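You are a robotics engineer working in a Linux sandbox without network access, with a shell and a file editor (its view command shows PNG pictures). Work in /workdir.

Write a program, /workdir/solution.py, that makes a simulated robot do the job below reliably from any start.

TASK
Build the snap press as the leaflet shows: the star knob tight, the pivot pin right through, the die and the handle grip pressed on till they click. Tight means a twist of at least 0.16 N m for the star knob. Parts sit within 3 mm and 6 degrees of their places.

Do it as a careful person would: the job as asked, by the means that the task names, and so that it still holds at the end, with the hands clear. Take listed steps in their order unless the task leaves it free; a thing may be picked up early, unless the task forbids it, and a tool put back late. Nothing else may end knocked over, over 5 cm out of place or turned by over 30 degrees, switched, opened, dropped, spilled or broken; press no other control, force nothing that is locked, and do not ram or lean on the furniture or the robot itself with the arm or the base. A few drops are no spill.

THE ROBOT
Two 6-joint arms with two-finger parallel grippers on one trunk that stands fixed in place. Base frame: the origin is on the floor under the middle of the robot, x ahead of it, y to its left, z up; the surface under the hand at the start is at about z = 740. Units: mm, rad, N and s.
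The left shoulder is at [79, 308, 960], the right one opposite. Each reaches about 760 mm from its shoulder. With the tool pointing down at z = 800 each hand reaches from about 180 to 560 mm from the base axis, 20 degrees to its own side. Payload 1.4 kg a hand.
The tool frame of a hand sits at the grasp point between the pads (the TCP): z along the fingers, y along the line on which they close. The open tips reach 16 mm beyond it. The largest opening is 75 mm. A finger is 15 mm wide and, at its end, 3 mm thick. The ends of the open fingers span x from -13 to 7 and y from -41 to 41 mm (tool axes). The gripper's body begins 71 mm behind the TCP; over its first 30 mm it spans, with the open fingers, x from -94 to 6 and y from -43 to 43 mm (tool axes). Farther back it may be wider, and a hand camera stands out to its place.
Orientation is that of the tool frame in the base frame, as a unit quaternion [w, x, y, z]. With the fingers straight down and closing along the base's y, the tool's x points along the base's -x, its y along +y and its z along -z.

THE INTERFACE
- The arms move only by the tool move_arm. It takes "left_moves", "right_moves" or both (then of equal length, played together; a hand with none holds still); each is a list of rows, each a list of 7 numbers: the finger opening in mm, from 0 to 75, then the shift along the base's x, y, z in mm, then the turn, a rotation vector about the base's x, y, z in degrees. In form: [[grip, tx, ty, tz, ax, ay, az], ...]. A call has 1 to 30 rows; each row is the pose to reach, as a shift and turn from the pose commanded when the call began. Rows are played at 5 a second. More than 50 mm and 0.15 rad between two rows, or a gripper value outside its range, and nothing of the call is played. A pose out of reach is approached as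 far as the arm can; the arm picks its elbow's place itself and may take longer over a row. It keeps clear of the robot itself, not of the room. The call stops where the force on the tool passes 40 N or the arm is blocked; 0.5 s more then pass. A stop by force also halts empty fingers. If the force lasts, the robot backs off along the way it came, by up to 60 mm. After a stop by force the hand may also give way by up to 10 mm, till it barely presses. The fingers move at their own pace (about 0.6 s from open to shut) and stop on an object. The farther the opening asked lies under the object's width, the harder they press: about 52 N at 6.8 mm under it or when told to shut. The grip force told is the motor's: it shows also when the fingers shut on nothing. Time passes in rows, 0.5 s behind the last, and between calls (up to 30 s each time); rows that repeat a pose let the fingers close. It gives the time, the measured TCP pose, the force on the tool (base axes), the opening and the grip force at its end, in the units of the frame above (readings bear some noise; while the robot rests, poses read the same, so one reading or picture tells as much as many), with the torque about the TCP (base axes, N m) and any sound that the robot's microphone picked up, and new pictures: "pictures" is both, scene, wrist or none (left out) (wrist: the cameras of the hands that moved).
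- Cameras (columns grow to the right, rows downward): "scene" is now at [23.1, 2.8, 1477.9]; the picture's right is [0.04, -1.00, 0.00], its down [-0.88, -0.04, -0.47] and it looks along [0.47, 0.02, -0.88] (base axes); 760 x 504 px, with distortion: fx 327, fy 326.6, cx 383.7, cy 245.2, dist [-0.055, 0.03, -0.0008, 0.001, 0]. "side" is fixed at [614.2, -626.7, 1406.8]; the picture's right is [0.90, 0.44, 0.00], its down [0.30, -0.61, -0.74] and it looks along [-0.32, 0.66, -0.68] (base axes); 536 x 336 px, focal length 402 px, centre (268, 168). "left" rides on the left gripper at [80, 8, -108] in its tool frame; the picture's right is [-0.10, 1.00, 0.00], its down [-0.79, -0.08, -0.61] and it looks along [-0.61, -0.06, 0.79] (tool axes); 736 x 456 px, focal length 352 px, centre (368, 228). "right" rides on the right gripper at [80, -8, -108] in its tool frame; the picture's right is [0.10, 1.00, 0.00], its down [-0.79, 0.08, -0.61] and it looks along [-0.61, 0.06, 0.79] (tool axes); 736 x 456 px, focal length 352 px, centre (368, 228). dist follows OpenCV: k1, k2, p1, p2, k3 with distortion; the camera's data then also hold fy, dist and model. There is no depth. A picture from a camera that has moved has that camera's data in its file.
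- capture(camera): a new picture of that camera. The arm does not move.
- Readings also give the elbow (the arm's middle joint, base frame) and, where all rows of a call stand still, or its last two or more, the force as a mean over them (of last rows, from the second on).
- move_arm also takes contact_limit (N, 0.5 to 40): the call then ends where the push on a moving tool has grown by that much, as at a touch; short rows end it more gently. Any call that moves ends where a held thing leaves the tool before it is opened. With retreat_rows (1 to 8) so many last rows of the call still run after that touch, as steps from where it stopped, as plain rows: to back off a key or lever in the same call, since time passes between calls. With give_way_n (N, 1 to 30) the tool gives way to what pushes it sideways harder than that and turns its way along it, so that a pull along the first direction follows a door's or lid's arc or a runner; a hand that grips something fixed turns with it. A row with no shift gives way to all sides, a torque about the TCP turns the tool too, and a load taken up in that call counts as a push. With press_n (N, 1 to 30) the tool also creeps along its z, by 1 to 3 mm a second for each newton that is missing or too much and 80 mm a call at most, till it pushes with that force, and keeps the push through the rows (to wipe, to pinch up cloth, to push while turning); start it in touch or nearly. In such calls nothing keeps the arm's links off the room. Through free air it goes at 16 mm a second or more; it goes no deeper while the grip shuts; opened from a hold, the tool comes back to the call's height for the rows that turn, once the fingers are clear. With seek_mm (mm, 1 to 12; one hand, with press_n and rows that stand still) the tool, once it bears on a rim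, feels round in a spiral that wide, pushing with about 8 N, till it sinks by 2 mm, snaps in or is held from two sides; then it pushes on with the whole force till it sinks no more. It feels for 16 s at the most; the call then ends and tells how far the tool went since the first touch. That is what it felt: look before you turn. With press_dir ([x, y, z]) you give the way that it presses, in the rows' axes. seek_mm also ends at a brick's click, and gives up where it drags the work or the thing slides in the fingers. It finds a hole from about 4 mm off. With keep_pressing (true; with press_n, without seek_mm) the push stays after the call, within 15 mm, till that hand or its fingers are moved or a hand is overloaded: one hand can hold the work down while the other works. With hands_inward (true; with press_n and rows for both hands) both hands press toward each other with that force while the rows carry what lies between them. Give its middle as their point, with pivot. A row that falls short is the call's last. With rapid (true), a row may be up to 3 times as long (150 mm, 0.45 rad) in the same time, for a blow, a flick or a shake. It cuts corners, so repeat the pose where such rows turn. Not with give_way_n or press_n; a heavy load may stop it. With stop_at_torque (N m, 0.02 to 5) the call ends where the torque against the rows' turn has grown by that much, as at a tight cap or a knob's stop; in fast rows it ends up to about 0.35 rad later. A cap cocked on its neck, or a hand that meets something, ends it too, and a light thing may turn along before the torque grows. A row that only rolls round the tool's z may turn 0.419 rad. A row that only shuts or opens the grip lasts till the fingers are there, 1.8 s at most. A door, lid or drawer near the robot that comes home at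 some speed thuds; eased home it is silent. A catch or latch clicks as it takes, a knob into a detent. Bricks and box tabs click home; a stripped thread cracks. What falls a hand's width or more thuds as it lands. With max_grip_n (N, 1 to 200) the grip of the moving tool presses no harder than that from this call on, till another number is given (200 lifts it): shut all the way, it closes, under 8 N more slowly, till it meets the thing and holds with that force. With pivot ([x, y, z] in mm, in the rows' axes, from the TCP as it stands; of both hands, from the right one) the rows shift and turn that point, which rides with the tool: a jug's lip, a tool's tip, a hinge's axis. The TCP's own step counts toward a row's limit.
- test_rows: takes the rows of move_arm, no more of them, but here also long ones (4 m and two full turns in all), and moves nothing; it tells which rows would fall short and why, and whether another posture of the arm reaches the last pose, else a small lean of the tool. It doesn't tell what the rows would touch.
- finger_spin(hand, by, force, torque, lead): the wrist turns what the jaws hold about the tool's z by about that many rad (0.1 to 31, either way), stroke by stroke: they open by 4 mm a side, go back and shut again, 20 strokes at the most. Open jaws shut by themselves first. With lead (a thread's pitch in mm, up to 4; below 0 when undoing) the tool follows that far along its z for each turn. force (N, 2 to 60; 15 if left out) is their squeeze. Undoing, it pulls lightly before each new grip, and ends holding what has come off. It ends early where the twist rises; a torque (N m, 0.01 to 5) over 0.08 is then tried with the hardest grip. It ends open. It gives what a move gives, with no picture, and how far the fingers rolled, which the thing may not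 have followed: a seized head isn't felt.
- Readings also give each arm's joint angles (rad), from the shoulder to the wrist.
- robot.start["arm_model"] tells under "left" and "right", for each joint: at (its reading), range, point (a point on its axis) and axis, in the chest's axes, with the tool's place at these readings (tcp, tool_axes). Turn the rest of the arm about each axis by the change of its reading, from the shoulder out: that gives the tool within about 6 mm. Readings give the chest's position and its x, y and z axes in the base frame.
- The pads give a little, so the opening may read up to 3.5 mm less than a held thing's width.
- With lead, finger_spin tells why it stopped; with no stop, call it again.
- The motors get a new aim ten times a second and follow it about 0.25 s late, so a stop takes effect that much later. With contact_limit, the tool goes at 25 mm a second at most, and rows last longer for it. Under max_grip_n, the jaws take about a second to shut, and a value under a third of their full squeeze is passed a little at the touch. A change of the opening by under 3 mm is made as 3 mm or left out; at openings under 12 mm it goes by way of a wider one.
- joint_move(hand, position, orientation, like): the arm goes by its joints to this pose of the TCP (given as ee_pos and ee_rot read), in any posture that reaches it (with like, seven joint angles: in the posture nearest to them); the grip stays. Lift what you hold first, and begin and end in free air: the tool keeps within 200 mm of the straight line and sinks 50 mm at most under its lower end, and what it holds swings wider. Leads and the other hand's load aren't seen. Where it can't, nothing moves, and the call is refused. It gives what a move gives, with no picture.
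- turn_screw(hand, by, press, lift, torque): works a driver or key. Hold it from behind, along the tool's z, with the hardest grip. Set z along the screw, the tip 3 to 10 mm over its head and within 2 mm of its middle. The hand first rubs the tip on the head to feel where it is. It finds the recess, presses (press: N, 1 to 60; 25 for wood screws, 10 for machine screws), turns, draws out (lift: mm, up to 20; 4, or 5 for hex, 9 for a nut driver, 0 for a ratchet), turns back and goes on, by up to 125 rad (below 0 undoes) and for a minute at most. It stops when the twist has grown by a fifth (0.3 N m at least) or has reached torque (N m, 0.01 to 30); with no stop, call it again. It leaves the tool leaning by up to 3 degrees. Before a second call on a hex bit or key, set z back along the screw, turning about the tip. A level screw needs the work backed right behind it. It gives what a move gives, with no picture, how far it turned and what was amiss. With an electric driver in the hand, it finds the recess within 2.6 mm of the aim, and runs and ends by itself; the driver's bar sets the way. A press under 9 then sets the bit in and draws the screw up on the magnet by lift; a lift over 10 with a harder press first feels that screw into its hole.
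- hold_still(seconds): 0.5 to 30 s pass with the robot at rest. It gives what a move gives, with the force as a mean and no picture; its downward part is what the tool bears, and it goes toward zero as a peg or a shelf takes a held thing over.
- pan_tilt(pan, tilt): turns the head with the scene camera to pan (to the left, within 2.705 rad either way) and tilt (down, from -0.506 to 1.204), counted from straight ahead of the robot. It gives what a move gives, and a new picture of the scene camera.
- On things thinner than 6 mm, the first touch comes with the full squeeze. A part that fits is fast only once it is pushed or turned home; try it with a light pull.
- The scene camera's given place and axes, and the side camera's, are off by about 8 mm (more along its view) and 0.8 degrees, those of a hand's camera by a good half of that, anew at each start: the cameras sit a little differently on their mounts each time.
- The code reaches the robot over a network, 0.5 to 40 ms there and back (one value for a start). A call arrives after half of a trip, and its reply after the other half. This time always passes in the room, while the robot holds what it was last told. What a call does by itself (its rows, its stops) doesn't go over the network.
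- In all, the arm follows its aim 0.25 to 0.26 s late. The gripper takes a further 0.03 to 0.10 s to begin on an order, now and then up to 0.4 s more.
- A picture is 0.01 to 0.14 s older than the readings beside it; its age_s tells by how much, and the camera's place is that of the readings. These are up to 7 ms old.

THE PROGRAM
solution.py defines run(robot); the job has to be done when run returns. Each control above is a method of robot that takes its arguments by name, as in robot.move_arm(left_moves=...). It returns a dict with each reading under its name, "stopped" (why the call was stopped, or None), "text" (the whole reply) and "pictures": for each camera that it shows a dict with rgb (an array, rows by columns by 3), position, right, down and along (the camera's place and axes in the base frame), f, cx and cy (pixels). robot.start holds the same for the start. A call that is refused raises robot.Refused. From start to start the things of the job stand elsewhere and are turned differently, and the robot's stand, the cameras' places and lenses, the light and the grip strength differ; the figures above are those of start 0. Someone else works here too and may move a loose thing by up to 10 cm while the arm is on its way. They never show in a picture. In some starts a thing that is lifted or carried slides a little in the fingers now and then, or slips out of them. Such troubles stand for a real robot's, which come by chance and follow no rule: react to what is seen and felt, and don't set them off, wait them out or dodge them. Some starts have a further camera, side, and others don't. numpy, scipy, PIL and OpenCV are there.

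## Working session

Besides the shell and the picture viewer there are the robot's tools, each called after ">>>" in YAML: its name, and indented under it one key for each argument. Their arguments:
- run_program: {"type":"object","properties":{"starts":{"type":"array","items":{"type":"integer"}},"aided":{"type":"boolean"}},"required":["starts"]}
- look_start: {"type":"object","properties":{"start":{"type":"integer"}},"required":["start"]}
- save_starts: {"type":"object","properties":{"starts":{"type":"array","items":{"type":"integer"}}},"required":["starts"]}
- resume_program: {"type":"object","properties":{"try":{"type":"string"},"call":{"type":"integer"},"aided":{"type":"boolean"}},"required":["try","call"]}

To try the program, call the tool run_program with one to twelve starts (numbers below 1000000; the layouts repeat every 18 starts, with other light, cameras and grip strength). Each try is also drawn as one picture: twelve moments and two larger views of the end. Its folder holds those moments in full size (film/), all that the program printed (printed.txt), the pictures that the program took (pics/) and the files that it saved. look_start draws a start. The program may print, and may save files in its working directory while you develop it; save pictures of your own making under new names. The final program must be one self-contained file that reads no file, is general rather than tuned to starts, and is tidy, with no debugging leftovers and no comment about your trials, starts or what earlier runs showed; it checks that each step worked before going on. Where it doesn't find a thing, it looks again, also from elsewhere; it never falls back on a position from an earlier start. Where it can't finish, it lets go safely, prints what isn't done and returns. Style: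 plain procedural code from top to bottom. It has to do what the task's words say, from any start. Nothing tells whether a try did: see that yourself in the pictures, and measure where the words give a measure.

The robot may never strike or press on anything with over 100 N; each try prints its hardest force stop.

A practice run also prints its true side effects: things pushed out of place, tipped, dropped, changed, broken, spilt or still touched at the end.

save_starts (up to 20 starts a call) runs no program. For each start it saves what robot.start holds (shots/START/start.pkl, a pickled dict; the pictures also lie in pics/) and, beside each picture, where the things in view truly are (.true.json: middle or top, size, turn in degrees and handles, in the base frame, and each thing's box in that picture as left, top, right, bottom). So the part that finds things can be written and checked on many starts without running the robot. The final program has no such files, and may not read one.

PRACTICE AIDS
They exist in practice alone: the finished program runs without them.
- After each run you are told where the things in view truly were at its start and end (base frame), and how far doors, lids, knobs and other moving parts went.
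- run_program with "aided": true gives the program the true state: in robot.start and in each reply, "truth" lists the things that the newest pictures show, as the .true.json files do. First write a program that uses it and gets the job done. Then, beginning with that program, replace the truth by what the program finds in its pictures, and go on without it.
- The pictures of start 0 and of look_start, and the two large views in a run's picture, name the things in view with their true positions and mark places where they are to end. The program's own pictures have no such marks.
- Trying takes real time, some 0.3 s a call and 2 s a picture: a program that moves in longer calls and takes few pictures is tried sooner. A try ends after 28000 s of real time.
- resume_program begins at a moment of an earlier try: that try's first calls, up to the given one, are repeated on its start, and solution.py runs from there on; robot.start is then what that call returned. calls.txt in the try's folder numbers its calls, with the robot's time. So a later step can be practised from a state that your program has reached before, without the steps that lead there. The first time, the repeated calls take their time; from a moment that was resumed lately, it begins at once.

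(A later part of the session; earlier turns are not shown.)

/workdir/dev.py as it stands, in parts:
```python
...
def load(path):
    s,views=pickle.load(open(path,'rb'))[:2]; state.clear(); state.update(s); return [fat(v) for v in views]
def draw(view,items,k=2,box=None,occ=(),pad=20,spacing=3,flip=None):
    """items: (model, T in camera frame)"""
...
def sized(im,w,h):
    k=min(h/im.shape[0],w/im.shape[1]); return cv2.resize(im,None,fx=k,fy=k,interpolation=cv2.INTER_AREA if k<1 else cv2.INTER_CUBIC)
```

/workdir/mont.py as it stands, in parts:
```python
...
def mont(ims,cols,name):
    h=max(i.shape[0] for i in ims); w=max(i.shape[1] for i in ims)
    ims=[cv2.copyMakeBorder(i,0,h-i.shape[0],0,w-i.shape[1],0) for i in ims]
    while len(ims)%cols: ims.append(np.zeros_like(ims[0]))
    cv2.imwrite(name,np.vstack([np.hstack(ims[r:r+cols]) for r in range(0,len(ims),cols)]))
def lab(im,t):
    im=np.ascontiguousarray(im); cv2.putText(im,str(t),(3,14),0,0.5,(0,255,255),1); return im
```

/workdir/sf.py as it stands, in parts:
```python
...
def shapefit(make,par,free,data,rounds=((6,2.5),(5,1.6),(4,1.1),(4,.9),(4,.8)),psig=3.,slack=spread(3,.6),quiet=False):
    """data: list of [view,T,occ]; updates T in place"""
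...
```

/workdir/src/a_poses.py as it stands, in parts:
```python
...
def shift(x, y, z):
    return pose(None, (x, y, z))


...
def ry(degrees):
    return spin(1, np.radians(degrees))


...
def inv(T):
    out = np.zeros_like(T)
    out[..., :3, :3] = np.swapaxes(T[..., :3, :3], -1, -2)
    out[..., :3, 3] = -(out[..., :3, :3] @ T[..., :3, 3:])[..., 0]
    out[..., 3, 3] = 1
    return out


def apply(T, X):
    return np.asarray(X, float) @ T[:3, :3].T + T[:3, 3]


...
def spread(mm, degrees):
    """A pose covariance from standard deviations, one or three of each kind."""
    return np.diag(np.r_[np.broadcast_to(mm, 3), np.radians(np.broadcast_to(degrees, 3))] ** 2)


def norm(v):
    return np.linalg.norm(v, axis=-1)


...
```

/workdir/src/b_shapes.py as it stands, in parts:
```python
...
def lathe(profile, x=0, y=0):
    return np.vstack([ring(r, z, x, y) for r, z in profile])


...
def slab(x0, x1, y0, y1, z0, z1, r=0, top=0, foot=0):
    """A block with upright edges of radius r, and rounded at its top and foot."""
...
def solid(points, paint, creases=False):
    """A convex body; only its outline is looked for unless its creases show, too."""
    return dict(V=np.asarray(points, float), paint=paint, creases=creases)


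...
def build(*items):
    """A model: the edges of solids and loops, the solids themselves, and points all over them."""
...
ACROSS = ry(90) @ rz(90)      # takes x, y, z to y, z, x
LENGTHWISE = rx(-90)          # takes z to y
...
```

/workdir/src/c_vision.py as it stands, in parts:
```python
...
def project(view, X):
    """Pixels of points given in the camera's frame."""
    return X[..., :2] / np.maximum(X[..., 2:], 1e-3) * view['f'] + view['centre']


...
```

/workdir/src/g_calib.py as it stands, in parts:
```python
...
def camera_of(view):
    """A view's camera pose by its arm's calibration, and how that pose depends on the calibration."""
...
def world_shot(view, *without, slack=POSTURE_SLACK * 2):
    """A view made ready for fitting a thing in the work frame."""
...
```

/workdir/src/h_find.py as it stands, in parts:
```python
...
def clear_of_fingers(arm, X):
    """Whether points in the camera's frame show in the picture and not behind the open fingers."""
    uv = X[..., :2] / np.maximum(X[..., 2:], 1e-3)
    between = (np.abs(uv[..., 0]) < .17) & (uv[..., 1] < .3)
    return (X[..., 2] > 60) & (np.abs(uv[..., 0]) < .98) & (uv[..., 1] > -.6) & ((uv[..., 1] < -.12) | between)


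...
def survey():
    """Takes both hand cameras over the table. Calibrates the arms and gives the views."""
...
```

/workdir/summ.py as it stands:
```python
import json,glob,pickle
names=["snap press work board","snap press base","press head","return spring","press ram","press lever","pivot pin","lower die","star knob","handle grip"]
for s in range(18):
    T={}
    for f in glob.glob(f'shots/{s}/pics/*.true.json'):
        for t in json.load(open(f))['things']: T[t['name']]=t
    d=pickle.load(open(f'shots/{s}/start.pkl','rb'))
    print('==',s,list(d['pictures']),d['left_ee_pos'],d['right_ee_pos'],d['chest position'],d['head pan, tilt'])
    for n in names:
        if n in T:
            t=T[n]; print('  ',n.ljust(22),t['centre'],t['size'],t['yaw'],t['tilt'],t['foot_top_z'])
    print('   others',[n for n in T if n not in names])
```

```bash
cd /workdir && python3 summ.py; cat f_press.py; ls runs; ls start0/pics; ls shots/0 shots/0/pics
```

```text
== 0 ['scene', 'right', 'left', 'side'] [293.3, 415.9, 980.5] [279.9, -181.1, 1022.3] [0.0, 0.1, 960.1] [0.04, 1.084]
   snap press work board  [385.0, -50.0, 759.0] [660.0, 280.0, 39.0] -90.0 0 [740.0, 779.0]
   snap press base        [435.0, -48.0, 814.0] [205.0, 84.0, 130.0] -90.0 0 [749.0, 879.0]
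   press head             [593.0, 30.0, 759.0] [142.0, 38.0, 87.0] -91.0 90 [740.0, 778.0]
   return spring          [246.0, 8.0, 759.0] [28.0, 28.0, 20.0] 43.0 0 [749.0, 769.0]
   press ram              [453.0, 107.0, 794.0] [29.0, 29.0, 90.0] 150.0 0 [749.0, 839.0]
   press lever            [380.0, -287.0, 769.0] [24.0, 18.0, 134.0] 76.0 90 [757.0, 781.0]
   pivot pin              [300.0, -330.0, 767.0] [15.0, 15.0, 50.0] -90.0 90 [759.0, 775.0]
   lower die              [318.0, 301.0, 752.0] [22.0, 22.0, 24.0] -86.0 0 [740.0, 764.0]
   star knob              [232.0, -187.0, 756.0] [34.0, 34.0, 23.0] -174.0 23 [738.0, 774.0]
   handle grip            [385.0, 170.0, 766.0] [23.0, 23.0, 100.0] 177.0 90 [755.0, 778.0]
   others ['coiled strap', 'folded orange pouch', 'pink mailer right inner wall', 'folded green pouch', 'pink mailer right wall top', 'pink mailer right outer wall']
== 1 ['scene', 'right', 'left', 'side'] [273.8, 11.0, 983.3] [298.4, -257.6, 982.1] [0.1, -0.1, 959.9] [-0.115, 1.1]
   snap press work board  [385.0, 0.0, 759.0] [660.0, 280.0, 39.0] -90.0 0 [740.0, 779.0]
   snap press base        [435.0, 3.0, 814.0] [205.0, 84.0, 130.0] -90.0 0 [749.0, 879.0]
   press head             [505.0, -245.0, 792.0] [142.0, 38.0, 87.0] 60.0 0 [749.0, 836.0]
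   return spring          [231.0, 110.0, 754.0] [28.0, 28.0, 20.0] 146.0 21 [738.0, 771.0]
   press ram              [219.0, 14.0, 785.0] [29.0, 29.0, 90.0] -63.0 0 [740.0, 830.0]
   press lever            [380.0, -237.0, 769.0] [24.0, 18.0, 134.0] 72.0 90 [757.0, 781.0]
   pivot pin              [300.0, -280.0, 767.0] [15.0, 15.0, 50.0] -90.0 90 [759.0, 775.0]
   lower die              [337.0, 272.0, 761.0] [22.0, 22.0, 24.0] 30.0 0 [749.0, 773.0]
   star knob              [226.0, -129.0, 751.0] [34.0, 34.0, 23.0] 75.0 0 [740.0, 763.0]
   handle grip            [385.0, 220.0, 766.0] [23.0, 23.0, 100.0] 177.0 90 [755.0, 778.0]
   others []
== 2 ['scene', 'right', 'left', 'side'] [261.8, 75.1, 1026.3] [330.4, -215.7, 981.7] [-0.0, -0.1, 960.1] [0.284, 1.068]
   snap press work board  [435.0, 100.0, 759.0] [660.0, 280.0, 39.0] -90.0 0 [740.0, 779.0]
   snap press base        [485.0, 102.0, 814.0] [205.0, 84.0, 130.0] -90.0 0 [749.0, 879.0]
   press head             [603.0, -182.0, 787.0] [142.0, 38.0, 87.0] -103.0 26 [740.0, 835.0]
   return spring          [289.0, 479.0, 750.0] [28.0, 28.0, 20.0] 97.0 0 [740.0, 760.0]
   press ram              [568.0, 52.0, 794.0] [29.0, 29.0, 90.0] 127.0 0 [749.0, 839.0]
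   press lever            [430.0, -137.0, 769.0] [24.0, 18.0, 134.0] 73.0 90 [757.0, 781.0]
   pivot pin              [350.0, -180.0, 767.0] [15.0, 15.0, 50.0] -90.0 90 [759.0, 775.0]
   lower die              [364.0, 450.0, 752.0] [22.0, 22.0, 24.0] -76.0 0 [740.0, 764.0]
   star knob              [406.0, 8.0, 760.0] [34.0, 34.0, 23.0] -76.0 0 [749.0, 772.0]
   handle grip            [435.0, 320.0, 766.0] [23.0, 23.0, 100.0] 177.0 90 [755.0, 778.0]
   others []
== 3 ['scene', 'right', 'left', 'side'] [270.6, 38.8, 982.6] [273.9, -284.0, 982.0] [-0.1, 0.0, 960.0] [-0.106, 1.049]
   snap press work board  [435.0, 0.0, 759.0] [660.0, 280.0, 39.0] -90.0 0 [740.0, 779.0]
   snap press base        [485.0, 2.0, 814.0] [205.0, 84.0, 130.0] -90.0 0 [749.0, 879.0]
   press head             [521.0, -291.0, 792.0] [142.0, 38.0, 87.0] -90.0 0 [749.0, 836.0]
   return spring          [305.0, 113.0, 759.0] [28.0, 28.0, 20.0] -7.0 0 [749.0, 769.0]
   press ram              [299.0, 50.0, 794.0] [29.0, 29.0, 90.0] -144.0 0 [749.0, 839.0]
   press lever            [430.0, -237.0, 769.0] [24.0, 18.0, 134.0] 76.0 90 [757.0, 781.0]
   pivot pin              [350.0, -280.0, 767.0] [15.0, 15.0, 50.0] -90.0 90 [759.0, 775.0]
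   lower die              [366.0, 316.0, 761.0] [22.0, 22.0, 24.0] -179.0 0 [749.0, 773.0]
   star knob              [264.0, -138.0, 756.0] [34.0, 34.0, 23.0] -76.0 90 [733.0, 778.0]
   handle grip            [435.0, 220.0, 766.0] [23.0, 23.0, 100.0] 177.0 90 [755.0, 778.0]
   others []
== 4 ['scene', 'right', 'left', 'side'] [314.4, 108.1, 982.6] [334.1, -210.6, 981.7] [-0.0, -0.1, 960.0] [0.138, 1.044]
   snap press work board  [435.0, 0.0, 759.0] [660.0, 280.0, 39.0] -90.0 0 [740.0, 779.0]
   snap press base        [485.0, 2.0, 814.0] [205.0, 84.0, 130.0] -90.0 0 [749.0, 879.0]
   press head             [572.0, -143.0, 792.0] [142.0, 38.0, 87.0] -99.0 0 [749.0, 836.0]
   return spring          [303.0, 2.0, 759.0] [28.0, 28.0, 20.0] -112.0 0 [749.0, 769.0]
   press ram              [519.0, 298.0, 794.0] [29.0, 29.0, 90.0] -19.0 0 [749.0, 839.0]
   press lever            [430.0, -237.0, 769.0] [24.0, 18.0, 134.0] 71.0 90 [757.0, 781.0]
   pivot pin              [350.0, -280.0, 767.0] [15.0, 15.0, 50.0] -90.0 90 [759.0, 775.0]
   lower die              [362.0, 314.0, 761.0] [22.0, 22.0, 24.0] -107.0 0 [749.0, 773.0]
   star knob              [381.0, -223.0, 760.0] [34.0, 34.0, 23.0] -46.0 0 [749.0, 772.0]
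   handle grip            [435.0, 220.0, 766.0] [23.0, 23.0, 100.0] 177.0 90 [755.0, 778.0]
   others []
== 5 ['scene', 'right', 'left', 'side'] [297.5, 150.9, 1006.6] [301.7, -137.5, 981.6] [0.1, -0.1, 960.0] [0.094, 1.009]
   snap press work board  [485.0, 100.0, 759.0] [660.0, 280.0, 39.0] -90.0 0 [740.0, 779.0]
   snap press base        [535.0, 103.0, 814.0] [205.0, 84.0, 130.0] -90.0 0 [749.0, 879.0]
   press head             [346.0, 83.0, 792.0] [142.0, 38.0, 87.0] -108.0 0 [749.0, 836.0]
   return spring          [555.0, 380.0, 759.0] [28.0, 28.0, 20.0] 64.0 0 [749.0, 769.0]
   press ram              [611.0, 138.0, 794.0] [29.0, 29.0, 90.0] 148.0 0 [749.0, 839.0]
   press lever            [480.0, -137.0, 769.0] [24.0, 18.0, 134.0] 81.0 90 [757.0, 781.0]
   pivot pin              [400.0, -180.0, 767.0] [15.0, 15.0, 50.0] -90.0 90 [759.0, 775.0]
   lower die              [416.0, 412.0, 761.0] [22.0, 22.0, 24.0] -5.0 0 [749.0, 773.0]
   star knob              [363.0, -97.0, 760.0] [34.0, 34.0, 23.0] 48.0 0 [749.0, 772.0]
   handle grip            [485.0, 320.0, 766.0] [23.0, 23.0, 100.0] 177.0 90 [755.0, 778.0]
   others []
== 6 ['scene', 'right', 'left', 'side'] [256.9, 466.0, 1022.0] [254.9, -95.5, 1004.4] [-0.1, 0.1, 960.0] [0.314, 1.026]
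   snap press work board  [435.0, 150.0, 759.0] [660.0, 280.0, 39.0] -90.0 0 [740.0, 779.0]
   snap press base        [485.0, 153.0, 814.0] [205.0, 84.0, 130.0] -90.0 0 [749.0, 879.0]
   press head             [610.0, -93.0, 790.0] [142.0, 38.0, 87.0] 179.0 5 [740.0, 839.0]
   return spring          [355.0, 546.0, 750.0] [28.0, 28.0, 20.0] 23.0 0 [740.0, 760.0]
   press ram              [563.0, 208.0, 794.0] [29.0, 29.0, 90.0] 50.0 0 [749.0, 839.0]
   press lever            [430.0, -87.0, 769.0] [24.0, 18.0, 134.0] 71.0 90 [757.0, 781.0]
   pivot pin              [350.0, -130.0, 767.0] [15.0, 15.0, 50.0] -90.0 90 [759.0, 775.0]
   lower die              [392.0, 492.0, 749.0] [22.0, 22.0, 24.0] 117.0 57 [731.0, 767.0]
   star knob              [340.0, -75.0, 760.0] [34.0, 34.0, 23.0] -135.0 0 [749.0, 772.0]
   handle grip            [435.0, 370.0, 766.0] [23.0, 23.0, 100.0] 177.0 90 [755.0, 778.0]
   others ['coiled strap', 'folded orange pouch']
== 7 ['scene', 'right', 'left', 'side'] [291.6, 411.5, 980.4] [316.4, -239.4, 981.6] [0.1, -0.0, 959.9] [0.028, 1.049]
   snap press work board  [435.0, 50.0, 759.0] [660.0, 280.0, 39.0] -90.0 0 [740.0, 779.0]
   snap press base        [485.0, 53.0, 814.0] [205.0, 84.0, 130.0] -90.0 0 [749.0, 879.0]
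   press head             [563.0, -268.0, 792.0] [142.0, 38.0, 87.0] -53.0 0 [749.0, 836.0]
   return spring          [358.0, 97.0, 759.0] [28.0, 28.0, 20.0] 57.0 0 [749.0, 769.0]
   press ram              [385.0, 177.0, 794.0] [29.0, 29.0, 90.0] -143.0 0 [749.0, 839.0]
   press lever            [430.0, -187.0, 769.0] [24.0, 18.0, 134.0] 72.0 90 [757.0, 781.0]
   pivot pin              [350.0, -230.0, 767.0] [15.0, 15.0, 50.0] -90.0 90 [759.0, 775.0]
   lower die              [278.0, 357.0, 752.0] [22.0, 22.0, 24.0] -162.0 0 [740.0, 764.0]
   star knob              [277.0, -205.0, 751.0] [34.0, 34.0, 23.0] -124.0 0 [740.0, 763.0]
   handle grip            [435.0, 270.0, 766.0] [23.0, 23.0, 100.0] 178.0 90 [755.0, 778.0]
   others ['coiled strap', 'folded orange pouch', 'folded green pouch', 'pink mailer right inner wall']
== 8 ['scene', 'right', 'left', 'side'] [254.6, 475.1, 980.6] [310.8, -123.4, 981.6] [0.1, 0.2, 960.1] [0.148, 1.021]
   snap press work board  [485.0, 100.0, 759.0] [660.0, 280.0, 39.0] -90.0 0 [740.0, 779.0]
   snap press base        [535.0, 103.0, 814.0] [205.0, 84.0, 130.0] -90.0 0 [749.0, 879.0]
   press head             [384.0, -77.0, 792.0] [142.0, 38.0, 87.0] -18.0 0 [749.0, 836.0]
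   return spring          [331.0, 318.0, 754.0] [28.0, 28.0, 20.0] -31.0 21 [738.0, 771.0]
   press ram              [608.0, 286.0, 794.0] [29.0, 29.0, 90.0] 141.0 0 [749.0, 839.0]
   press lever            [480.0, -137.0, 769.0] [24.0, 18.0, 134.0] 80.0 90 [757.0, 781.0]
   pivot pin              [400.0, -180.0, 767.0] [15.0, 15.0, 50.0] -90.0 90 [759.0, 775.0]
   lower die              [430.0, 429.0, 761.0] [22.0, 22.0, 24.0] -153.0 0 [749.0, 773.0]
   star knob              [426.0, -1.0, 760.0] [34.0, 34.0, 23.0] 22.0 0 [749.0, 772.0]
   handle grip            [485.0, 320.0, 766.0] [23.0, 23.0, 100.0] 177.0 90 [755.0, 778.0]
   others ['coiled strap', 'folded orange pouch']
== 9 ['scene', 'right', 'left', 'side'] [297.7, 402.3, 980.3] [313.0, -239.9, 981.9] [0.2, -0.1, 960.0] [-0.002, 1.012]
   snap press work board  [485.0, 50.0, 759.0] [660.0, 280.0, 39.0] -90.0 0 [740.0, 779.0]
   snap press base        [535.0, 53.0, 814.0] [205.0, 84.0, 130.0] -90.0 0 [749.0, 879.0]
   press head             [400.0, -318.0, 787.0] [142.0, 38.0, 87.0] 11.0 16 [740.0, 834.0]
   return spring          [315.0, 298.0, 750.0] [28.0, 28.0, 20.0] 102.0 0 [740.0, 760.0]
   press ram              [623.0, -15.0, 794.0] [29.0, 29.0, 90.0] -128.0 0 [749.0, 839.0]
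   press lever            [480.0, -187.0, 769.0] [24.0, 18.0, 134.0] 76.0 90 [757.0, 781.0]
   pivot pin              [400.0, -230.0, 767.0] [15.0, 15.0, 50.0] -90.0 90 [759.0, 775.0]
   lower die              [358.0, 378.0, 761.0] [22.0, 22.0, 24.0] -152.0 0 [749.0, 773.0]
   star knob              [376.0, -136.0, 760.0] [34.0, 34.0, 23.0] -66.0 0 [749.0, 772.0]
   handle grip            [485.0, 270.0, 766.0] [23.0, 23.0, 100.0] 177.0 90 [755.0, 778.0]
   others ['coiled strap', 'folded orange pouch']
== 10 ['scene', 'right', 'left', 'side'] [300.4, 143.9, 981.9] [255.5, -99.4, 1003.7] [0.1, 0.1, 960.1] [0.227, 1.051]
   snap press work board  [435.0, 150.0, 759.0] [660.0, 280.0, 39.0] -90.0 0 [740.0, 779.0]
   snap press base        [485.0, 152.0, 814.0] [205.0, 84.0, 130.0] -90.0 0 [749.0, 879.0]
   press head             [554.0, -107.0, 792.0] [142.0, 38.0, 87.0] -108.0 0 [749.0, 836.0]
   return spring          [280.0, 238.0, 750.0] [28.0, 28.0, 20.0] -90.0 0 [740.0, 760.0]
   press ram              [332.0, 213.0, 794.0] [29.0, 29.0, 90.0] 153.0 0 [749.0, 839.0]
   press lever            [430.0, -87.0, 769.0] [24.0, 18.0, 134.0] 74.0 90 [757.0, 781.0]
   pivot pin              [350.0, -130.0, 767.0] [15.0, 15.0, 50.0] -90.0 90 [759.0, 775.0]
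   lower die              [361.0, 457.0, 761.0] [22.0, 22.0, 24.0] 100.0 0 [749.0, 773.0]
   star knob              [324.0, -78.0, 760.0] [34.0, 34.0, 23.0] -86.0 0 [749.0, 772.0]
   handle grip            [435.0, 370.0, 766.0] [23.0, 23.0, 100.0] 177.0 90 [755.0, 778.0]
   others []
== 11 ['scene', 'right', 'left', 'side'] [272.1, 28.7, 982.7] [276.7, -277.3, 982.1] [-0.1, -0.1, 959.9] [-0.101, 1.143]
   snap press work board  [385.0, 0.0, 759.0] [660.0, 280.0, 39.0] -90.0 0 [740.0, 779.0]
   snap press base        [435.0, 2.0, 814.0] [205.0, 84.0, 130.0] -90.0 0 [749.0, 879.0]
   press head             [311.0, -405.0, 783.0] [142.0, 38.0, 87.0] -151.0 0 [740.0, 827.0]
   return spring          [234.0, 113.0, 755.0] [28.0, 28.0, 20.0] -118.0 25 [738.0, 772.0]
   press ram              [375.0, 315.0, 794.0] [29.0, 29.0, 90.0] -110.0 0 [749.0, 839.0]
   press lever            [380.0, -237.0, 769.0] [24.0, 18.0, 134.0] 78.0 90 [757.0, 781.0]
   pivot pin              [300.0, -280.0, 767.0] [15.0, 15.0, 50.0] -90.0 90 [759.0, 775.0]
   lower die              [286.0, 298.0, 761.0] [22.0, 22.0, 24.0] 47.0 0 [749.0, 773.0]
   star knob              [286.0, -163.0, 760.0] [34.0, 34.0, 23.0] 50.0 0 [749.0, 772.0]
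   handle grip            [385.0, 220.0, 766.0] [23.0, 23.0, 100.0] 177.0 90 [755.0, 778.0]
   others ['snap press leaflet']
== 12 ['scene', 'right', 'left', 'side'] [311.7, 118.9, 982.6] [307.1, -131.0, 981.4] [-0.0, 0.1, 960.0] [0.112, 1.066]
   snap press work board  [435.0, 50.0, 759.0] [660.0, 280.0, 39.0] -90.0 0 [740.0, 779.0]
   snap press base        [485.0, 53.0, 814.0] [205.0, 84.0, 130.0] -90.0 0 [749.0, 879.0]
   press head             [321.0, -6.0, 792.0] [142.0, 38.0, 87.0] 24.0 0 [749.0, 836.0]
   return spring          [351.0, 276.0, 759.0] [28.0, 28.0, 20.0] -105.0 0 [749.0, 769.0]
   press ram              [586.0, 182.0, 751.0] [29.0, 29.0, 90.0] -2.0 85 [727.0, 775.0]
   press lever            [430.0, -187.0, 769.0] [24.0, 18.0, 134.0] 83.0 90 [757.0, 781.0]
   pivot pin              [350.0, -230.0, 767.0] [15.0, 15.0, 50.0] -90.0 90 [759.0, 775.0]
   lower die              [340.0, 373.0, 761.0] [22.0, 22.0, 24.0] -36.0 0 [749.0, 773.0]
   star knob              [299.0, -93.0, 760.0] [34.0, 34.0, 23.0] 38.0 0 [749.0, 772.0]
   handle grip            [435.0, 270.0, 766.0] [23.0, 23.0, 100.0] 177.0 90 [755.0, 778.0]
   others []
== 13 ['scene', 'right', 'left', 'side'] [301.1, 145.7, 1006.9] [303.9, -136.3, 981.6] [-0.1, -0.0, 960.0] [-0.04, 1.077]
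   snap press work board  [435.0, 50.0, 759.0] [660.0, 280.0, 39.0] -90.0 0 [740.0, 779.0]
   snap press base        [485.0, 53.0, 814.0] [205.0, 84.0, 130.0] -90.0 0 [749.0, 879.0]
   press head             [640.0, 26.0, 759.0] [142.0, 38.0, 87.0] -91.0 90 [740.0, 778.0]
   return spring          [286.0, 184.0, 755.0] [28.0, 28.0, 20.0] 117.0 28 [738.0, 773.0]
   press ram              [547.0, 196.0, 794.0] [29.0, 29.0, 90.0] -94.0 0 [749.0, 839.0]
   press lever            [430.0, -187.0, 769.0] [24.0, 18.0, 134.0] 76.0 90 [757.0, 781.0]
   pivot pin              [350.0, -230.0, 767.0] [15.0, 15.0, 50.0] -90.0 90 [759.0, 775.0]
   lower die              [308.0, 308.0, 761.0] [22.0, 22.0, 24.0] -174.0 0 [749.0, 773.0]
   star knob              [337.0, -110.0, 760.0] [34.0, 34.0, 23.0] 71.0 0 [749.0, 772.0]
   handle grip            [435.0, 270.0, 766.0] [23.0, 23.0, 100.0] 177.0 90 [755.0, 778.0]
   others []
== 14 ['scene', 'right', 'left', 'side'] [267.3, 52.7, 983.2] [329.0, -217.8, 981.7] [-0.1, -0.0, 959.8] [0.389, 1.201]
   snap press work board  [385.0, 0.0, 759.0] [660.0, 280.0, 39.0] -90.0 0 [740.0, 779.0]
   snap press base        [435.0, 2.0, 814.0] [205.0, 84.0, 130.0] -90.0 0 [749.0, 879.0]
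   press head             [446.0, -198.0, 792.0] [142.0, 38.0, 87.0] 103.0 0 [749.0, 836.0]
   return spring          [514.0, 152.0, 759.0] [28.0, 28.0, 20.0] -79.0 0 [749.0, 769.0]
   press ram              [337.0, 385.0, 785.0] [29.0, 29.0, 90.0] -48.0 0 [740.0, 830.0]
   press lever            [380.0, -237.0, 769.0] [24.0, 18.0, 134.0] 74.0 90 [757.0, 781.0]
   pivot pin              [300.0, -280.0, 767.0] [15.0, 15.0, 50.0] -90.0 90 [759.0, 775.0]
   lower die              [239.0, 241.0, 752.0] [22.0, 22.0, 24.0] -34.0 0 [740.0, 764.0]
   star knob              [355.0, -129.0, 760.0] [34.0, 34.0, 23.0] -61.0 0 [749.0, 772.0]
   handle grip            [385.0, 220.0, 766.0] [23.0, 23.0, 100.0] 177.0 90 [755.0, 778.0]
   others ['snap press leaflet']
== 15 ['scene', 'right', 'left', 'side'] [254.6, 96.7, 1018.3] [298.9, -147.7, 981.8] [-0.0, 0.1, 960.1] [0.197, 1.009]
   snap press work board  [535.0, 50.0, 759.0] [660.0, 280.0, 39.0] -90.0 0 [740.0, 779.0]
   snap press base        [585.0, 53.0, 814.0] [205.0, 84.0, 130.0] -90.0 0 [749.0, 879.0]
   press head             [422.0, -14.0, 792.0] [142.0, 38.0, 87.0] -66.0 0 [749.0, 836.0]
   return spring          [761.0, 323.0, 750.0] [28.0, 28.0, 20.0] -3.0 0 [740.0, 760.0]
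   press ram              [370.0, 193.0, 785.0] [29.0, 29.0, 90.0] -31.0 0 [740.0, 830.0]
   press lever            [530.0, -187.0, 769.0] [24.0, 18.0, 134.0] 82.0 90 [757.0, 781.0]
   pivot pin              [450.0, -230.0, 767.0] [15.0, 15.0, 50.0] -90.0 90 [759.0, 775.0]
   lower die              [370.0, 347.0, 752.0] [22.0, 22.0, 24.0] 62.0 0 [740.0, 764.0]
   star knob              [473.0, -179.0, 760.0] [34.0, 34.0, 23.0] -134.0 0 [749.0, 772.0]
   handle grip            [535.0, 270.0, 766.0] [23.0, 23.0, 100.0] 177.0 90 [755.0, 778.0]
   others []
== 16 ['scene', 'right', 'left', 'side'] [310.8, 119.3, 982.0] [291.8, -162.5, 981.7] [0.0, 0.1, 960.0] [0.204, 0.967]
   snap press work board  [435.0, 50.0, 759.0] [660.0, 280.0, 39.0] -90.0 0 [740.0, 779.0]
   snap press base        [485.0, 53.0, 814.0] [205.0, 84.0, 130.0] -90.0 0 [749.0, 879.0]
   press head             [549.0, -161.0, 792.0] [142.0, 38.0, 87.0] -56.0 0 [749.0, 836.0]
   return spring          [361.0, -27.0, 759.0] [28.0, 28.0, 20.0] -147.0 0 [749.0, 769.0]
   press ram              [324.0, 419.0, 751.0] [29.0, 29.0, 90.0] 45.0 85 [730.0, 773.0]
   press lever            [430.0, -187.0, 769.0] [24.0, 18.0, 134.0] 73.0 90 [757.0, 781.0]
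   pivot pin              [350.0, -230.0, 767.0] [15.0, 15.0, 50.0] -90.0 90 [759.0, 775.0]
   lower die              [380.0, 285.0, 760.0] [22.0, 22.0, 24.0] -155.0 90 [746.0, 773.0]
   star knob              [363.0, -178.0, 760.0] [34.0, 34.0, 23.0] 97.0 0 [749.0, 772.0]
   handle grip            [435.0, 270.0, 766.0] [23.0, 23.0, 100.0] 177.0 90 [755.0, 778.0]
   others []
== 17 ['scene', 'right', 'left', 'side'] [303.3, 133.9, 1013.0] [297.4, -149.5, 981.4] [-0.2, -0.0, 960.1] [0.14, 1.072]
   snap press work board  [435.0, 100.0, 759.0] [660.0, 280.0, 39.0] -90.0 0 [740.0, 779.0]
   snap press base        [485.0, 103.0, 814.0] [205.0, 84.0, 130.0] -90.0 0 [749.0, 879.0]
   press head             [561.0, -170.0, 792.0] [142.0, 38.0, 87.0] -71.0 0 [749.0, 836.0]
   return spring          [555.0, 249.0, 759.0] [28.0, 28.0, 20.0] 98.0 0 [749.0, 769.0]
   press ram              [270.0, 253.0, 785.0] [29.0, 29.0, 90.0] -15.0 0 [740.0, 830.0]
   press lever            [430.0, -137.0, 769.0] [24.0, 18.0, 134.0] 71.0 90 [757.0, 781.0]
   pivot pin              [350.0, -180.0, 767.0] [15.0, 15.0, 50.0] -90.0 90 [759.0, 775.0]
   lower die              [277.0, 386.0, 752.0] [22.0, 22.0, 24.0] -20.0 0 [740.0, 764.0]
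   star knob              [274.0, -145.0, 751.0] [34.0, 34.0, 23.0] -99.0 0 [740.0, 763.0]
   handle grip            [435.0, 320.0, 766.0] [23.0, 23.0, 100.0] 178.0 90 [755.0, 778.0]
   others []
from sf import *
P=dict(px=42,y0=-100,y1=105,ph=16,pr=13,pt=3,pf=3.5,cw=19,ch=85,cr=3.5,ct=3.5,qw=11,qh=113,qc=1.8,qz=3.3,sr=3.9,sh=130,ar=17,ah=29,hr=6,l0=45,l1=63.6,lw=15.2,bx0=-190,bx1=90,by0=-330,by1=330,bz=0,
 ax=15,ay=210,aw=17,at=30,ai=9,dx=-125,dy=280,dw=15,dt=18,di=7)
def press(p):
    rim = oblong(p['bx0'],p['bx1'],p['by0'],p['by1'],p['bz'])
    rim = np.vstack([np.linspace(rim[k], rim[(k + 1) % 4], 12, endpoint=False) for k in range(4)])
    post = np.vstack([oblong(-w, w, -60 - w, w - 60, z) for w, z in ((p['qw'], p['ch']), (p['qw'], p['qh']-p['qz']), (p['qw']-p['qc'], p['qh']))])
    c=p['cw']; o=[
        solid(slab(-p['px'], p['px'], p['y0'], p['y1'], 0, p['ph'], p['pr'], p['pt'], p['pf']), 'green'),
        solid(slab(-c, c, -60-c, -60+c, 12, p['ch'], p['cr'], p['ct']), 'green'),
        solid(post, 'steel', True),
        solid(lathe([(p['sr'], p['qh']), (p['sr'], p['sh']-1.5), (2.6, p['sh'])], 0, -60), 'steel'),
        solid(lathe([(p['ar'], p['ph']), (p['ar'], p['ah'])], 0, 40), 'steel', True),
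        loop(ring(p['hr'], p['ah'], 0, 40), UP, 'hole'),
        loop(apply(ACROSS, oblong(-60-p['lw'], -60+p['lw'], p['l0'], p['l1'], -c)), (-1, 0, 0), 'any'),
        loop(rim, UP, 'board')]
    for k in 'ad':
        x,y,w,t,i=[p[k+j] for j in 'xywti']
        o+=[solid(slab(x-w,x+w,y-w,y+w,0,t),'wood'),loop(oblong(x-i,x+i,y-i,y+i,t),UP,'hole')]
    return o
if __name__=='__main__':
    data=[]
    for r in ('010_start18','010_start19','010_start20','011_start21','011_start29','011_start33','011_start34'):
        for v in load(f'runs/{r}/survey.pkl')[1:]:
            if 'sighting' in v:
                s=world_shot(v,'press'); data.append([v,inv(v['sighting'][0]),s['others']])
    P=shapefit(press,P,[k for k in P if k[0] in 'ad' and k[1] in 'xywti'],data[::2],((10,5),(8,3),(6,2),(4,1.2)),5)
    P=shapefit(press,P,[k for k in P if k not in('bz','by0','by1','px','y0')],data,((4,1.2),(4,1),(4,.8),(4,.8),(4,.8)),2)
    m=build(*press(P)); mont([draw(d[0],[(m,d[1])],2,(100,0,640,270),d[2])[::2,::2] if 0 else draw(d[0],[(m,d[1])],1.4,(100,0,640,270),d[2]) for d in (data[0],data[5],data[12],data[30])],2,'v/a.png')
002_start1
003_start11
004_start11
005_start12
006_start14
006_start3
006_start4
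006_start7
007_start14
007_start7
008_start3
009_start3
010_start18
010_start19
010_start20
011_start21
011_start23
011_start24
011_start26
011_start27
011_start29
011_start30
011_start31
011_start33
011_start34
000_left.json
000_left.png
000_right.json
000_right.png
000_scene.json
000_scene.png
000_side.json
000_side.png
shots/0:
pics
start.pkl

shots/0/pics:
000_left.json
000_left.png
000_left.true.json
000_right.json
000_right.png
000_right.true.json
000_scene.json
000_scene.png
000_scene.true.json
000_side.json
000_side.png
000_side.true.json
```

View /workdir/start0/pics/000_scene.png

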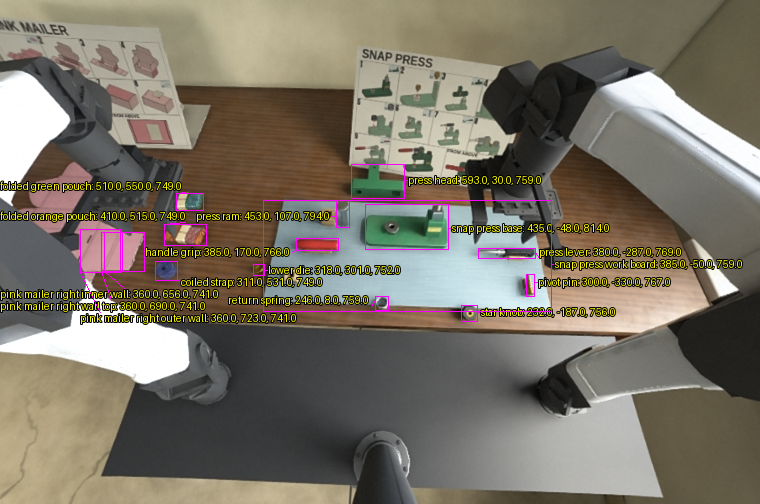

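```bash
cd /workdir && cat mont.py && cat > t8.py <<'E'
from dev import *
import sys
views=load(f'runs/{sys.argv[1]}/survey.pkl')
ims=[lab(np.ascontiguousarray(sized(v['rgb'][::-1,::-1,::-1] if 'hand' in v else v['rgb'][:,:,::-1],490,304)),str(i)) for i,v in enumerate(views)]
mont(ims[:12],4,'v/a.png'); mont(ims[12:],4,'v/b.png')
E
python3 t8.py 011_start30
```

```text
import pickle,cv2,numpy as np,sys
def mont(ims,cols,name):
    h=max(i.shape[0] for i in ims); w=max(i.shape[1] for i in ims)
    ims=[cv2.copyMakeBorder(i,0,h-i.shape[0],0,w-i.shape[1],0) for i in ims]
    while len(ims)%cols: ims.append(np.zeros_like(ims[0]))
    cv2.imwrite(name,np.vstack([np.hstack(ims[r:r+cols]) for r in range(0,len(ims),cols)]))
def lab(im,t):
    im=np.ascontiguousarray(im); cv2.putText(im,str(t),(3,14),0,0.5,(0,255,255),1); return im
```

View /workdir/v/a.png

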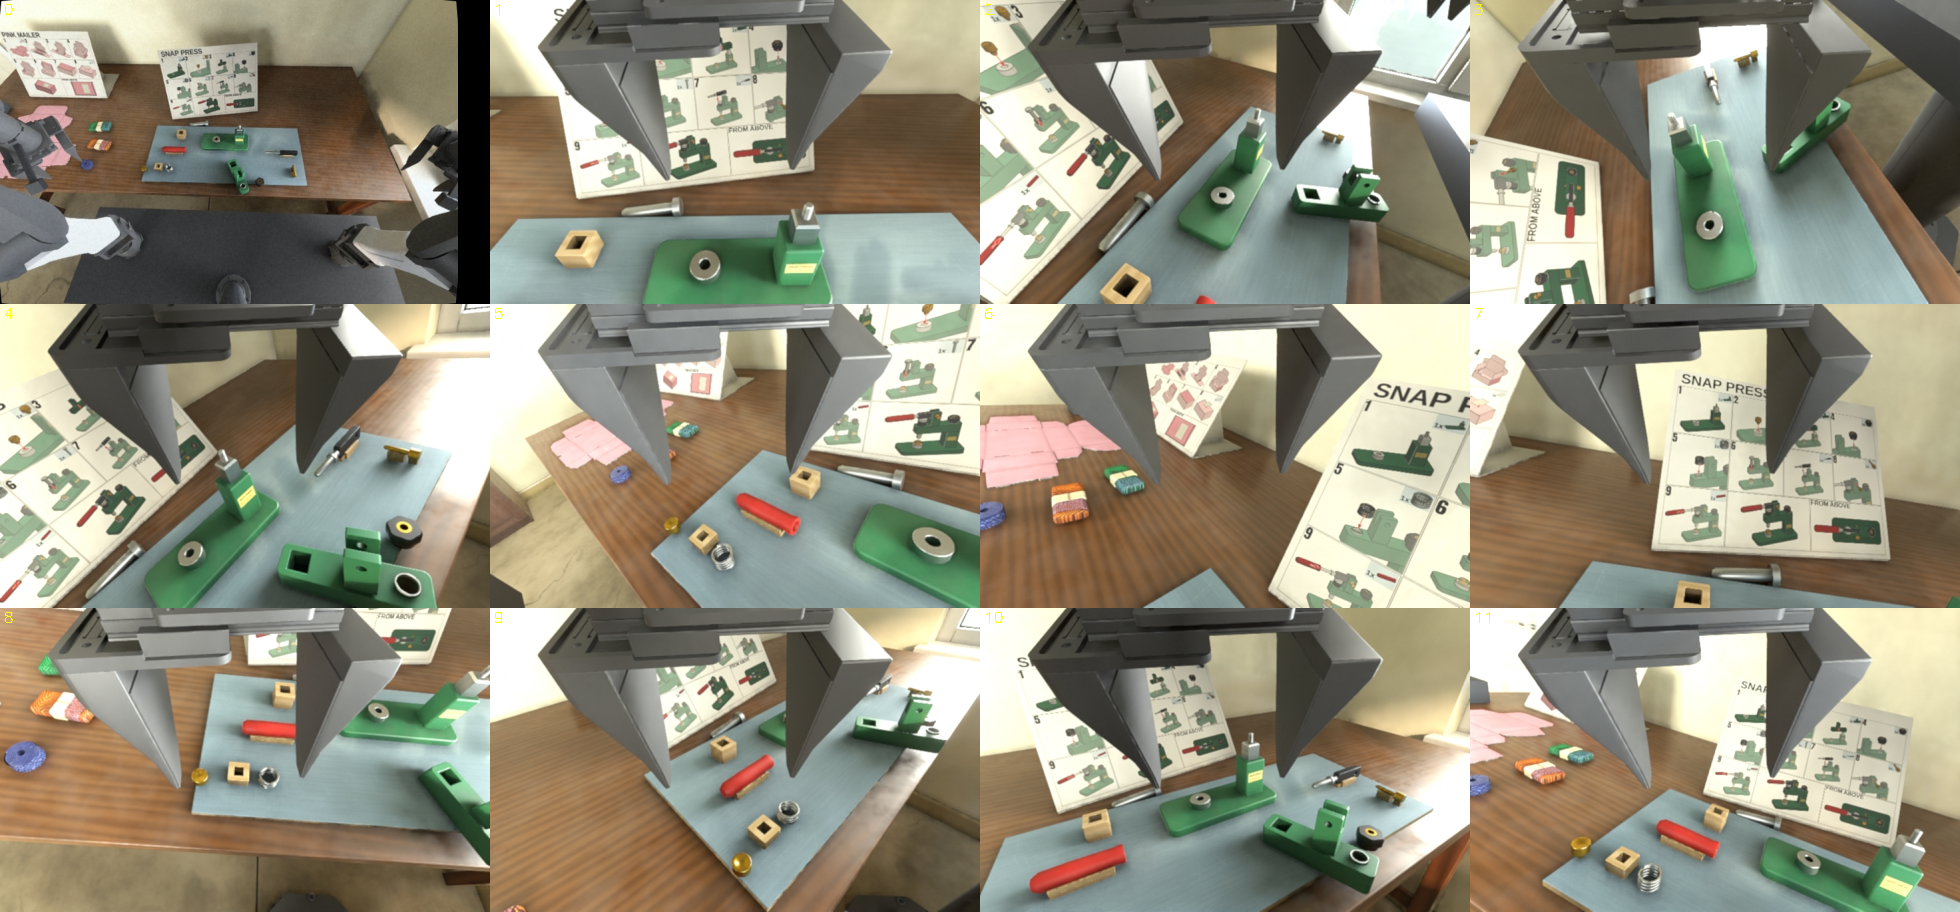

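```bash
cd /workdir && cat > t9.py <<'E'
from dev import *
import sys
pts={'grip':(-50,220,12),'lever':(-55,-237,12),'pin':(-135,-280,12)}
out={k:[] for k in pts}
for r in ('010_start18','010_start19','010_start20','011_start21','011_start29','011_start33','011_start34','011_start30','011_start26'):
    for v in load(f'runs/{r}/survey.pkl')[1:]:
        L=inv(camera_of(v)[0])
        for k,p in pts.items():
            X=apply(L,p)
            if clear_of_fingers(None,X):
                uv=project(v,X); R=(75 if k!='pin' else 40)*v['f']/X[2]
                im=cv2.warpAffine(v['rgb'][:,:,::-1],np.array([[-160/R,0,160+uv[0]*160/R],[0,-160/R,120+uv[1]*160/R]]),(320,240),flags=cv2.INTER_CUBIC)
                out[k].append((norm(X),lab(im,'%s %.0f %s'%(r[-2:],norm(X),np.round(inv(L)[:3,3]-p)))))
mont([im for k in pts for d,im in sorted(out[k],key=lambda x:x[0])[:12]],6,'v/a.png')
E
python3 t9.py
```

```text
(no output)
```

View /workdir/v/a.png

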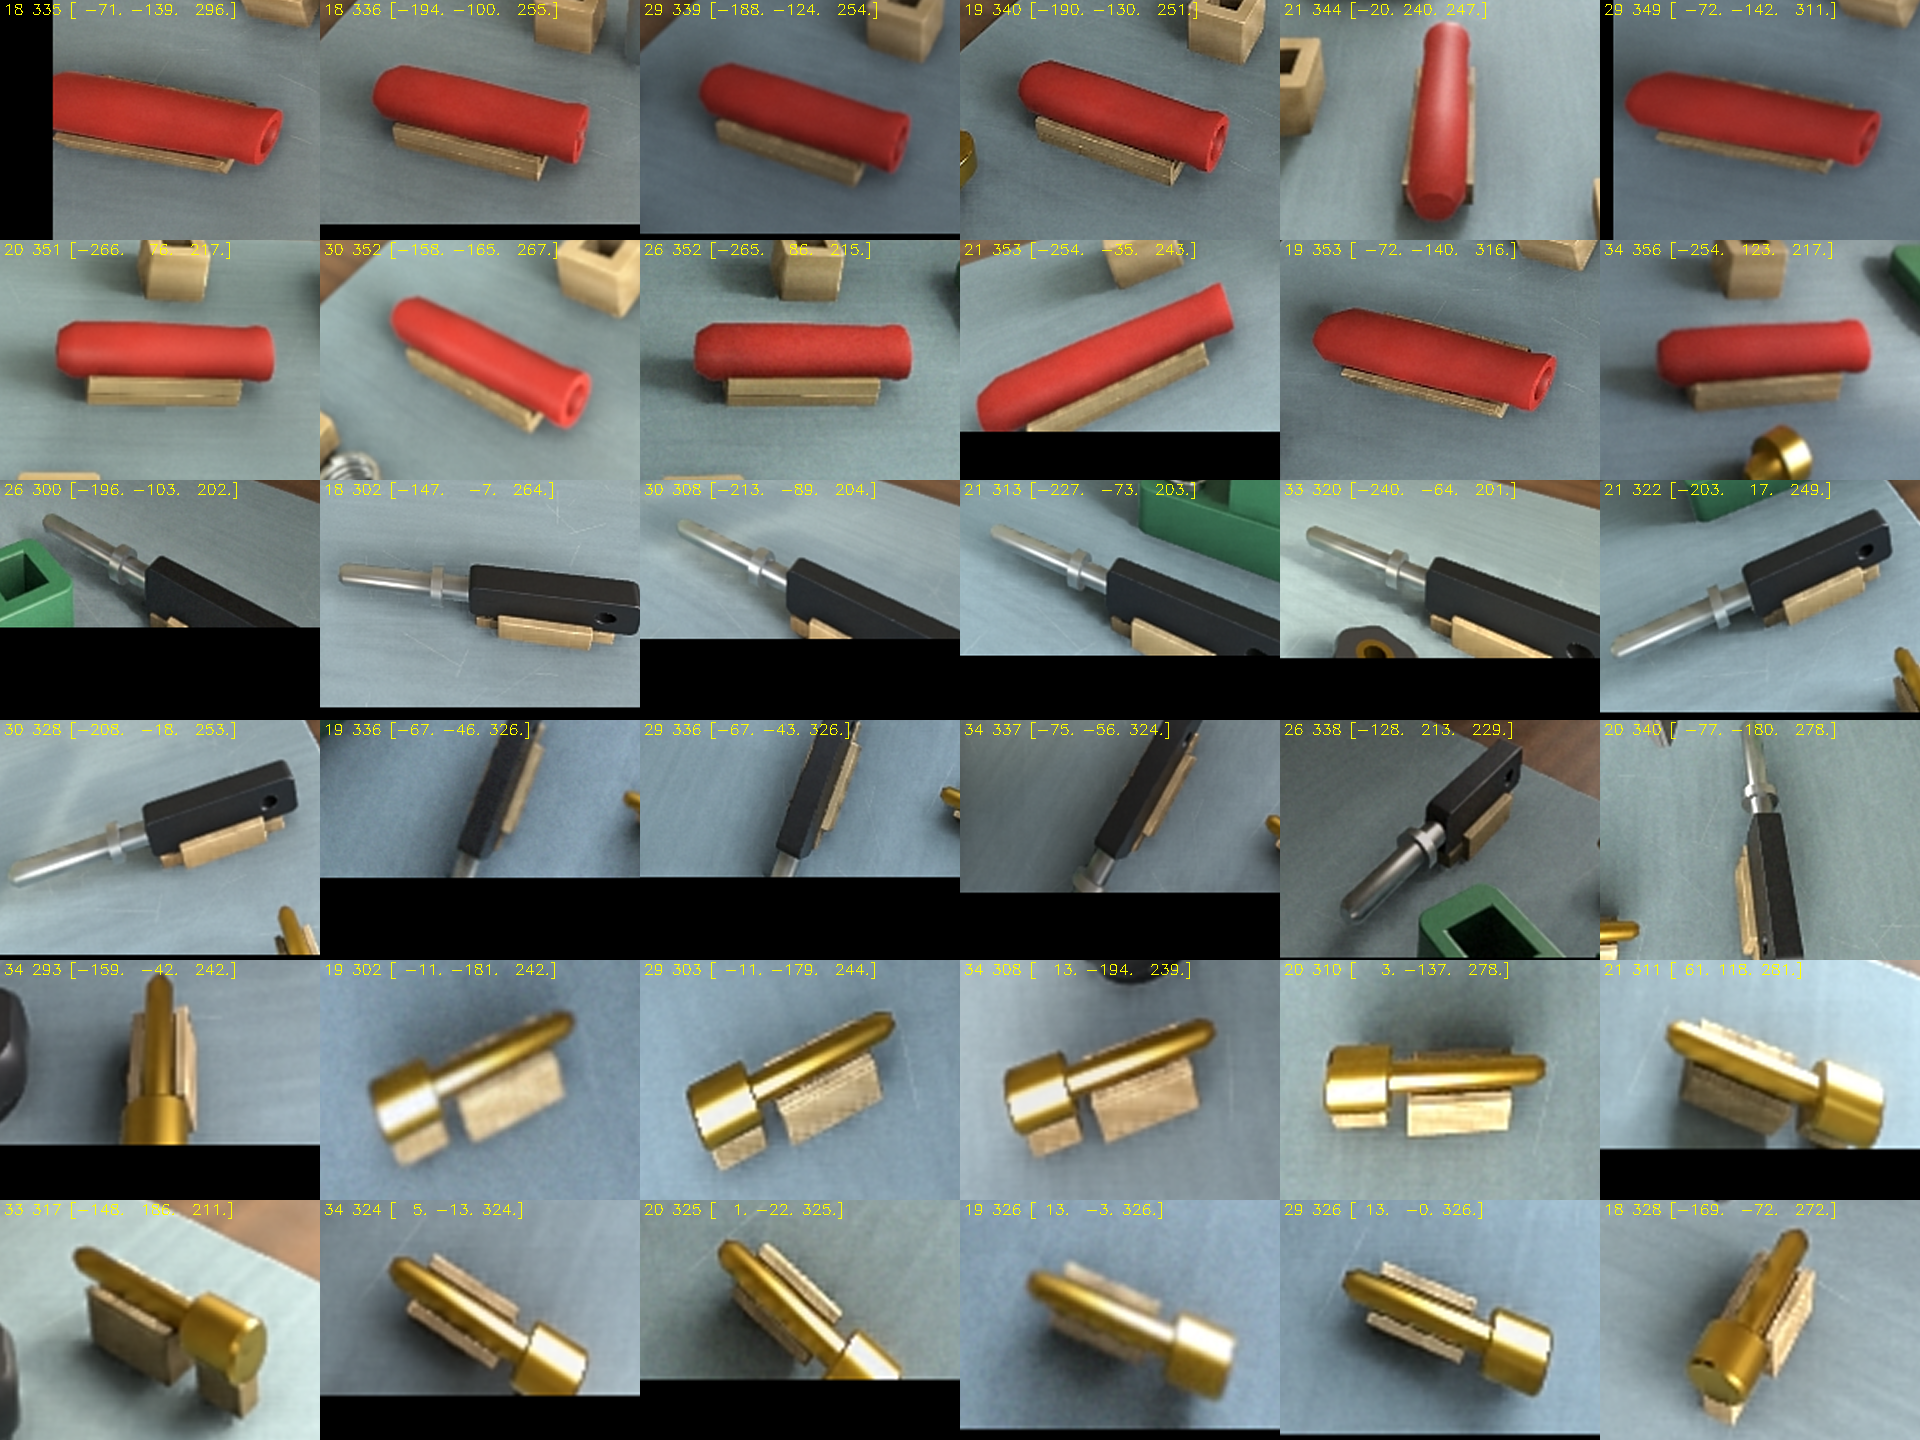

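```bash
cd /workdir && cat > f_crad.py <<'E'
from sf import *
P=dict(gx=-50,gy=170,gz=17,gw=13.5,g0=185,g1=255,gh=11,
 lx=-55,ly=-291,lz=20,lw=9,l0=-282,l1=-242,lh=13,fw=5,f0=-291,f1=-233,
 px=-110,py=-280,pz=18,pw=7,p0=-141,p1=-117,ph=16,bw=4,b0=-159,b1=-149)
def moved(items,T): return [{**i,'V':apply(T,i['V'])} for i in items]
def make(p):
    grip=[solid(lathe(pr),'red') for pr in ([(11.5, 0), (11.5, 6), (11, 12)], [(11, 12), (11.5, 50), (11.5, 92), (7.7, 100)])]
    pin=[solid(lathe(pr),'brass') for pr in ([(1.8, 0), (3.7, 3.5), (3.7, 36.5)], [(7.5, 36.5), (7.5, 49.2), (6.7, 50)])]
    lever=[solid(apply(ACROSS, slab(-13.6, 58.5, -12, 12, -5.7, 5.7, 4)), 'black'),
        solid(apply(LENGTHWISE, lathe([(5.4, 58.5), (5.4, 70.6)])), 'steel'),
        solid(apply(LENGTHWISE, lathe([(9, 70.6), (9, 75.6)])), 'steel'),
        solid(apply(LENGTHWISE, lathe([(5.45, 75.6), (5.45, 116.4), (3.7, 120.4)])), 'steel')]
    o=moved(grip,shift(p['gx'],p['gy'],p['gz'])@LENGTHWISE)+moved(pin,shift(p['px'],p['py'],p['pz'])@ry(-90))+moved(lever,shift(p['lx'],p['ly'],p['lz']))
    o+=[solid(slab(p['gx']-p['gw'],p['gx']+p['gw'],p['g0'],p['g1'],0,p['gh']),'wood'),
        solid(slab(p['lx']-p['lw'],p['lx']+p['lw'],p['l0'],p['l1'],0,p['lh']),'wood'),
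        solid(slab(p['lx']-p['fw'],p['lx']+p['fw'],p['f0'],p['f1'],0,8),'wood'),
        solid(slab(p['p0'],p['p1'],p['py']-p['pw'],p['py']+p['pw'],0,p['ph']),'wood'),
        solid(slab(p['b0'],p['b1'],p['py']-p['bw'],p['py']+p['bw'],0,10.5),'wood')]
    return o
data=[]
for r in ('010_start18','010_start19','010_start20','011_start21','011_start29','011_start33','011_start34','011_start30','011_start26'):
    for v in load(f'runs/{r}/survey.pkl')[1:]:
        s=world_shot(v); data.append([v,s['look'],s['others']])
P=shapefit(make,P,list(P),data,((6,2.5),(5,1.6),(4,1.1),(4,.9)),4,spread(.7,.15))
m=build(*make(P)); pts={'grip':(-50,220,12),'lever':(-55,-260,12),'pin':(-135,-280,12)}; ims=[]
for k,p in pts.items():
    c=sorted([d for d in data if clear_of_fingers(None,apply(d[1],p))],key=lambda d:norm(apply(d[1],p)))[:12:3]
    for d in c:
        u=project(d[0],apply(d[1],p)); R=70 if k!='pin' else 40; ims.append(sized(draw(d[0],[(m,d[1])],5,(max(u[0]-R,0),max(u[1]-R*.7,0),u[0]+R,u[1]+R*.7),d[2],spacing=2),400,280))
mont(ims,4,'v/a.png')
E
time python3 f_crad.py
```

```text
gx=-49.87 gy=169.83 gz=17.31 gw=14.64 g0=185.43 g1=255.25 gh=12.17(0.2) lx=-54.69 ly=-290.50 lz=19.54 lw=10.71 l0=-284.90(0.2) l1=-245.35(0.2) lh=13.59(0.2) fw=6.66 f0=-294.73(0.2) f1=-235.30(0.2) px=-109.78 py=-280.03 pz=16.85 pw=7.32 p0=-141.50 p1=-118.10 ph=14.97(0.2) bw=3.88 b0=-158.35 b1=-147.14(0.2)
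score 0.67 0.3
real	0m4.894s
user	0m4.572s
sys	0m0.561s
```

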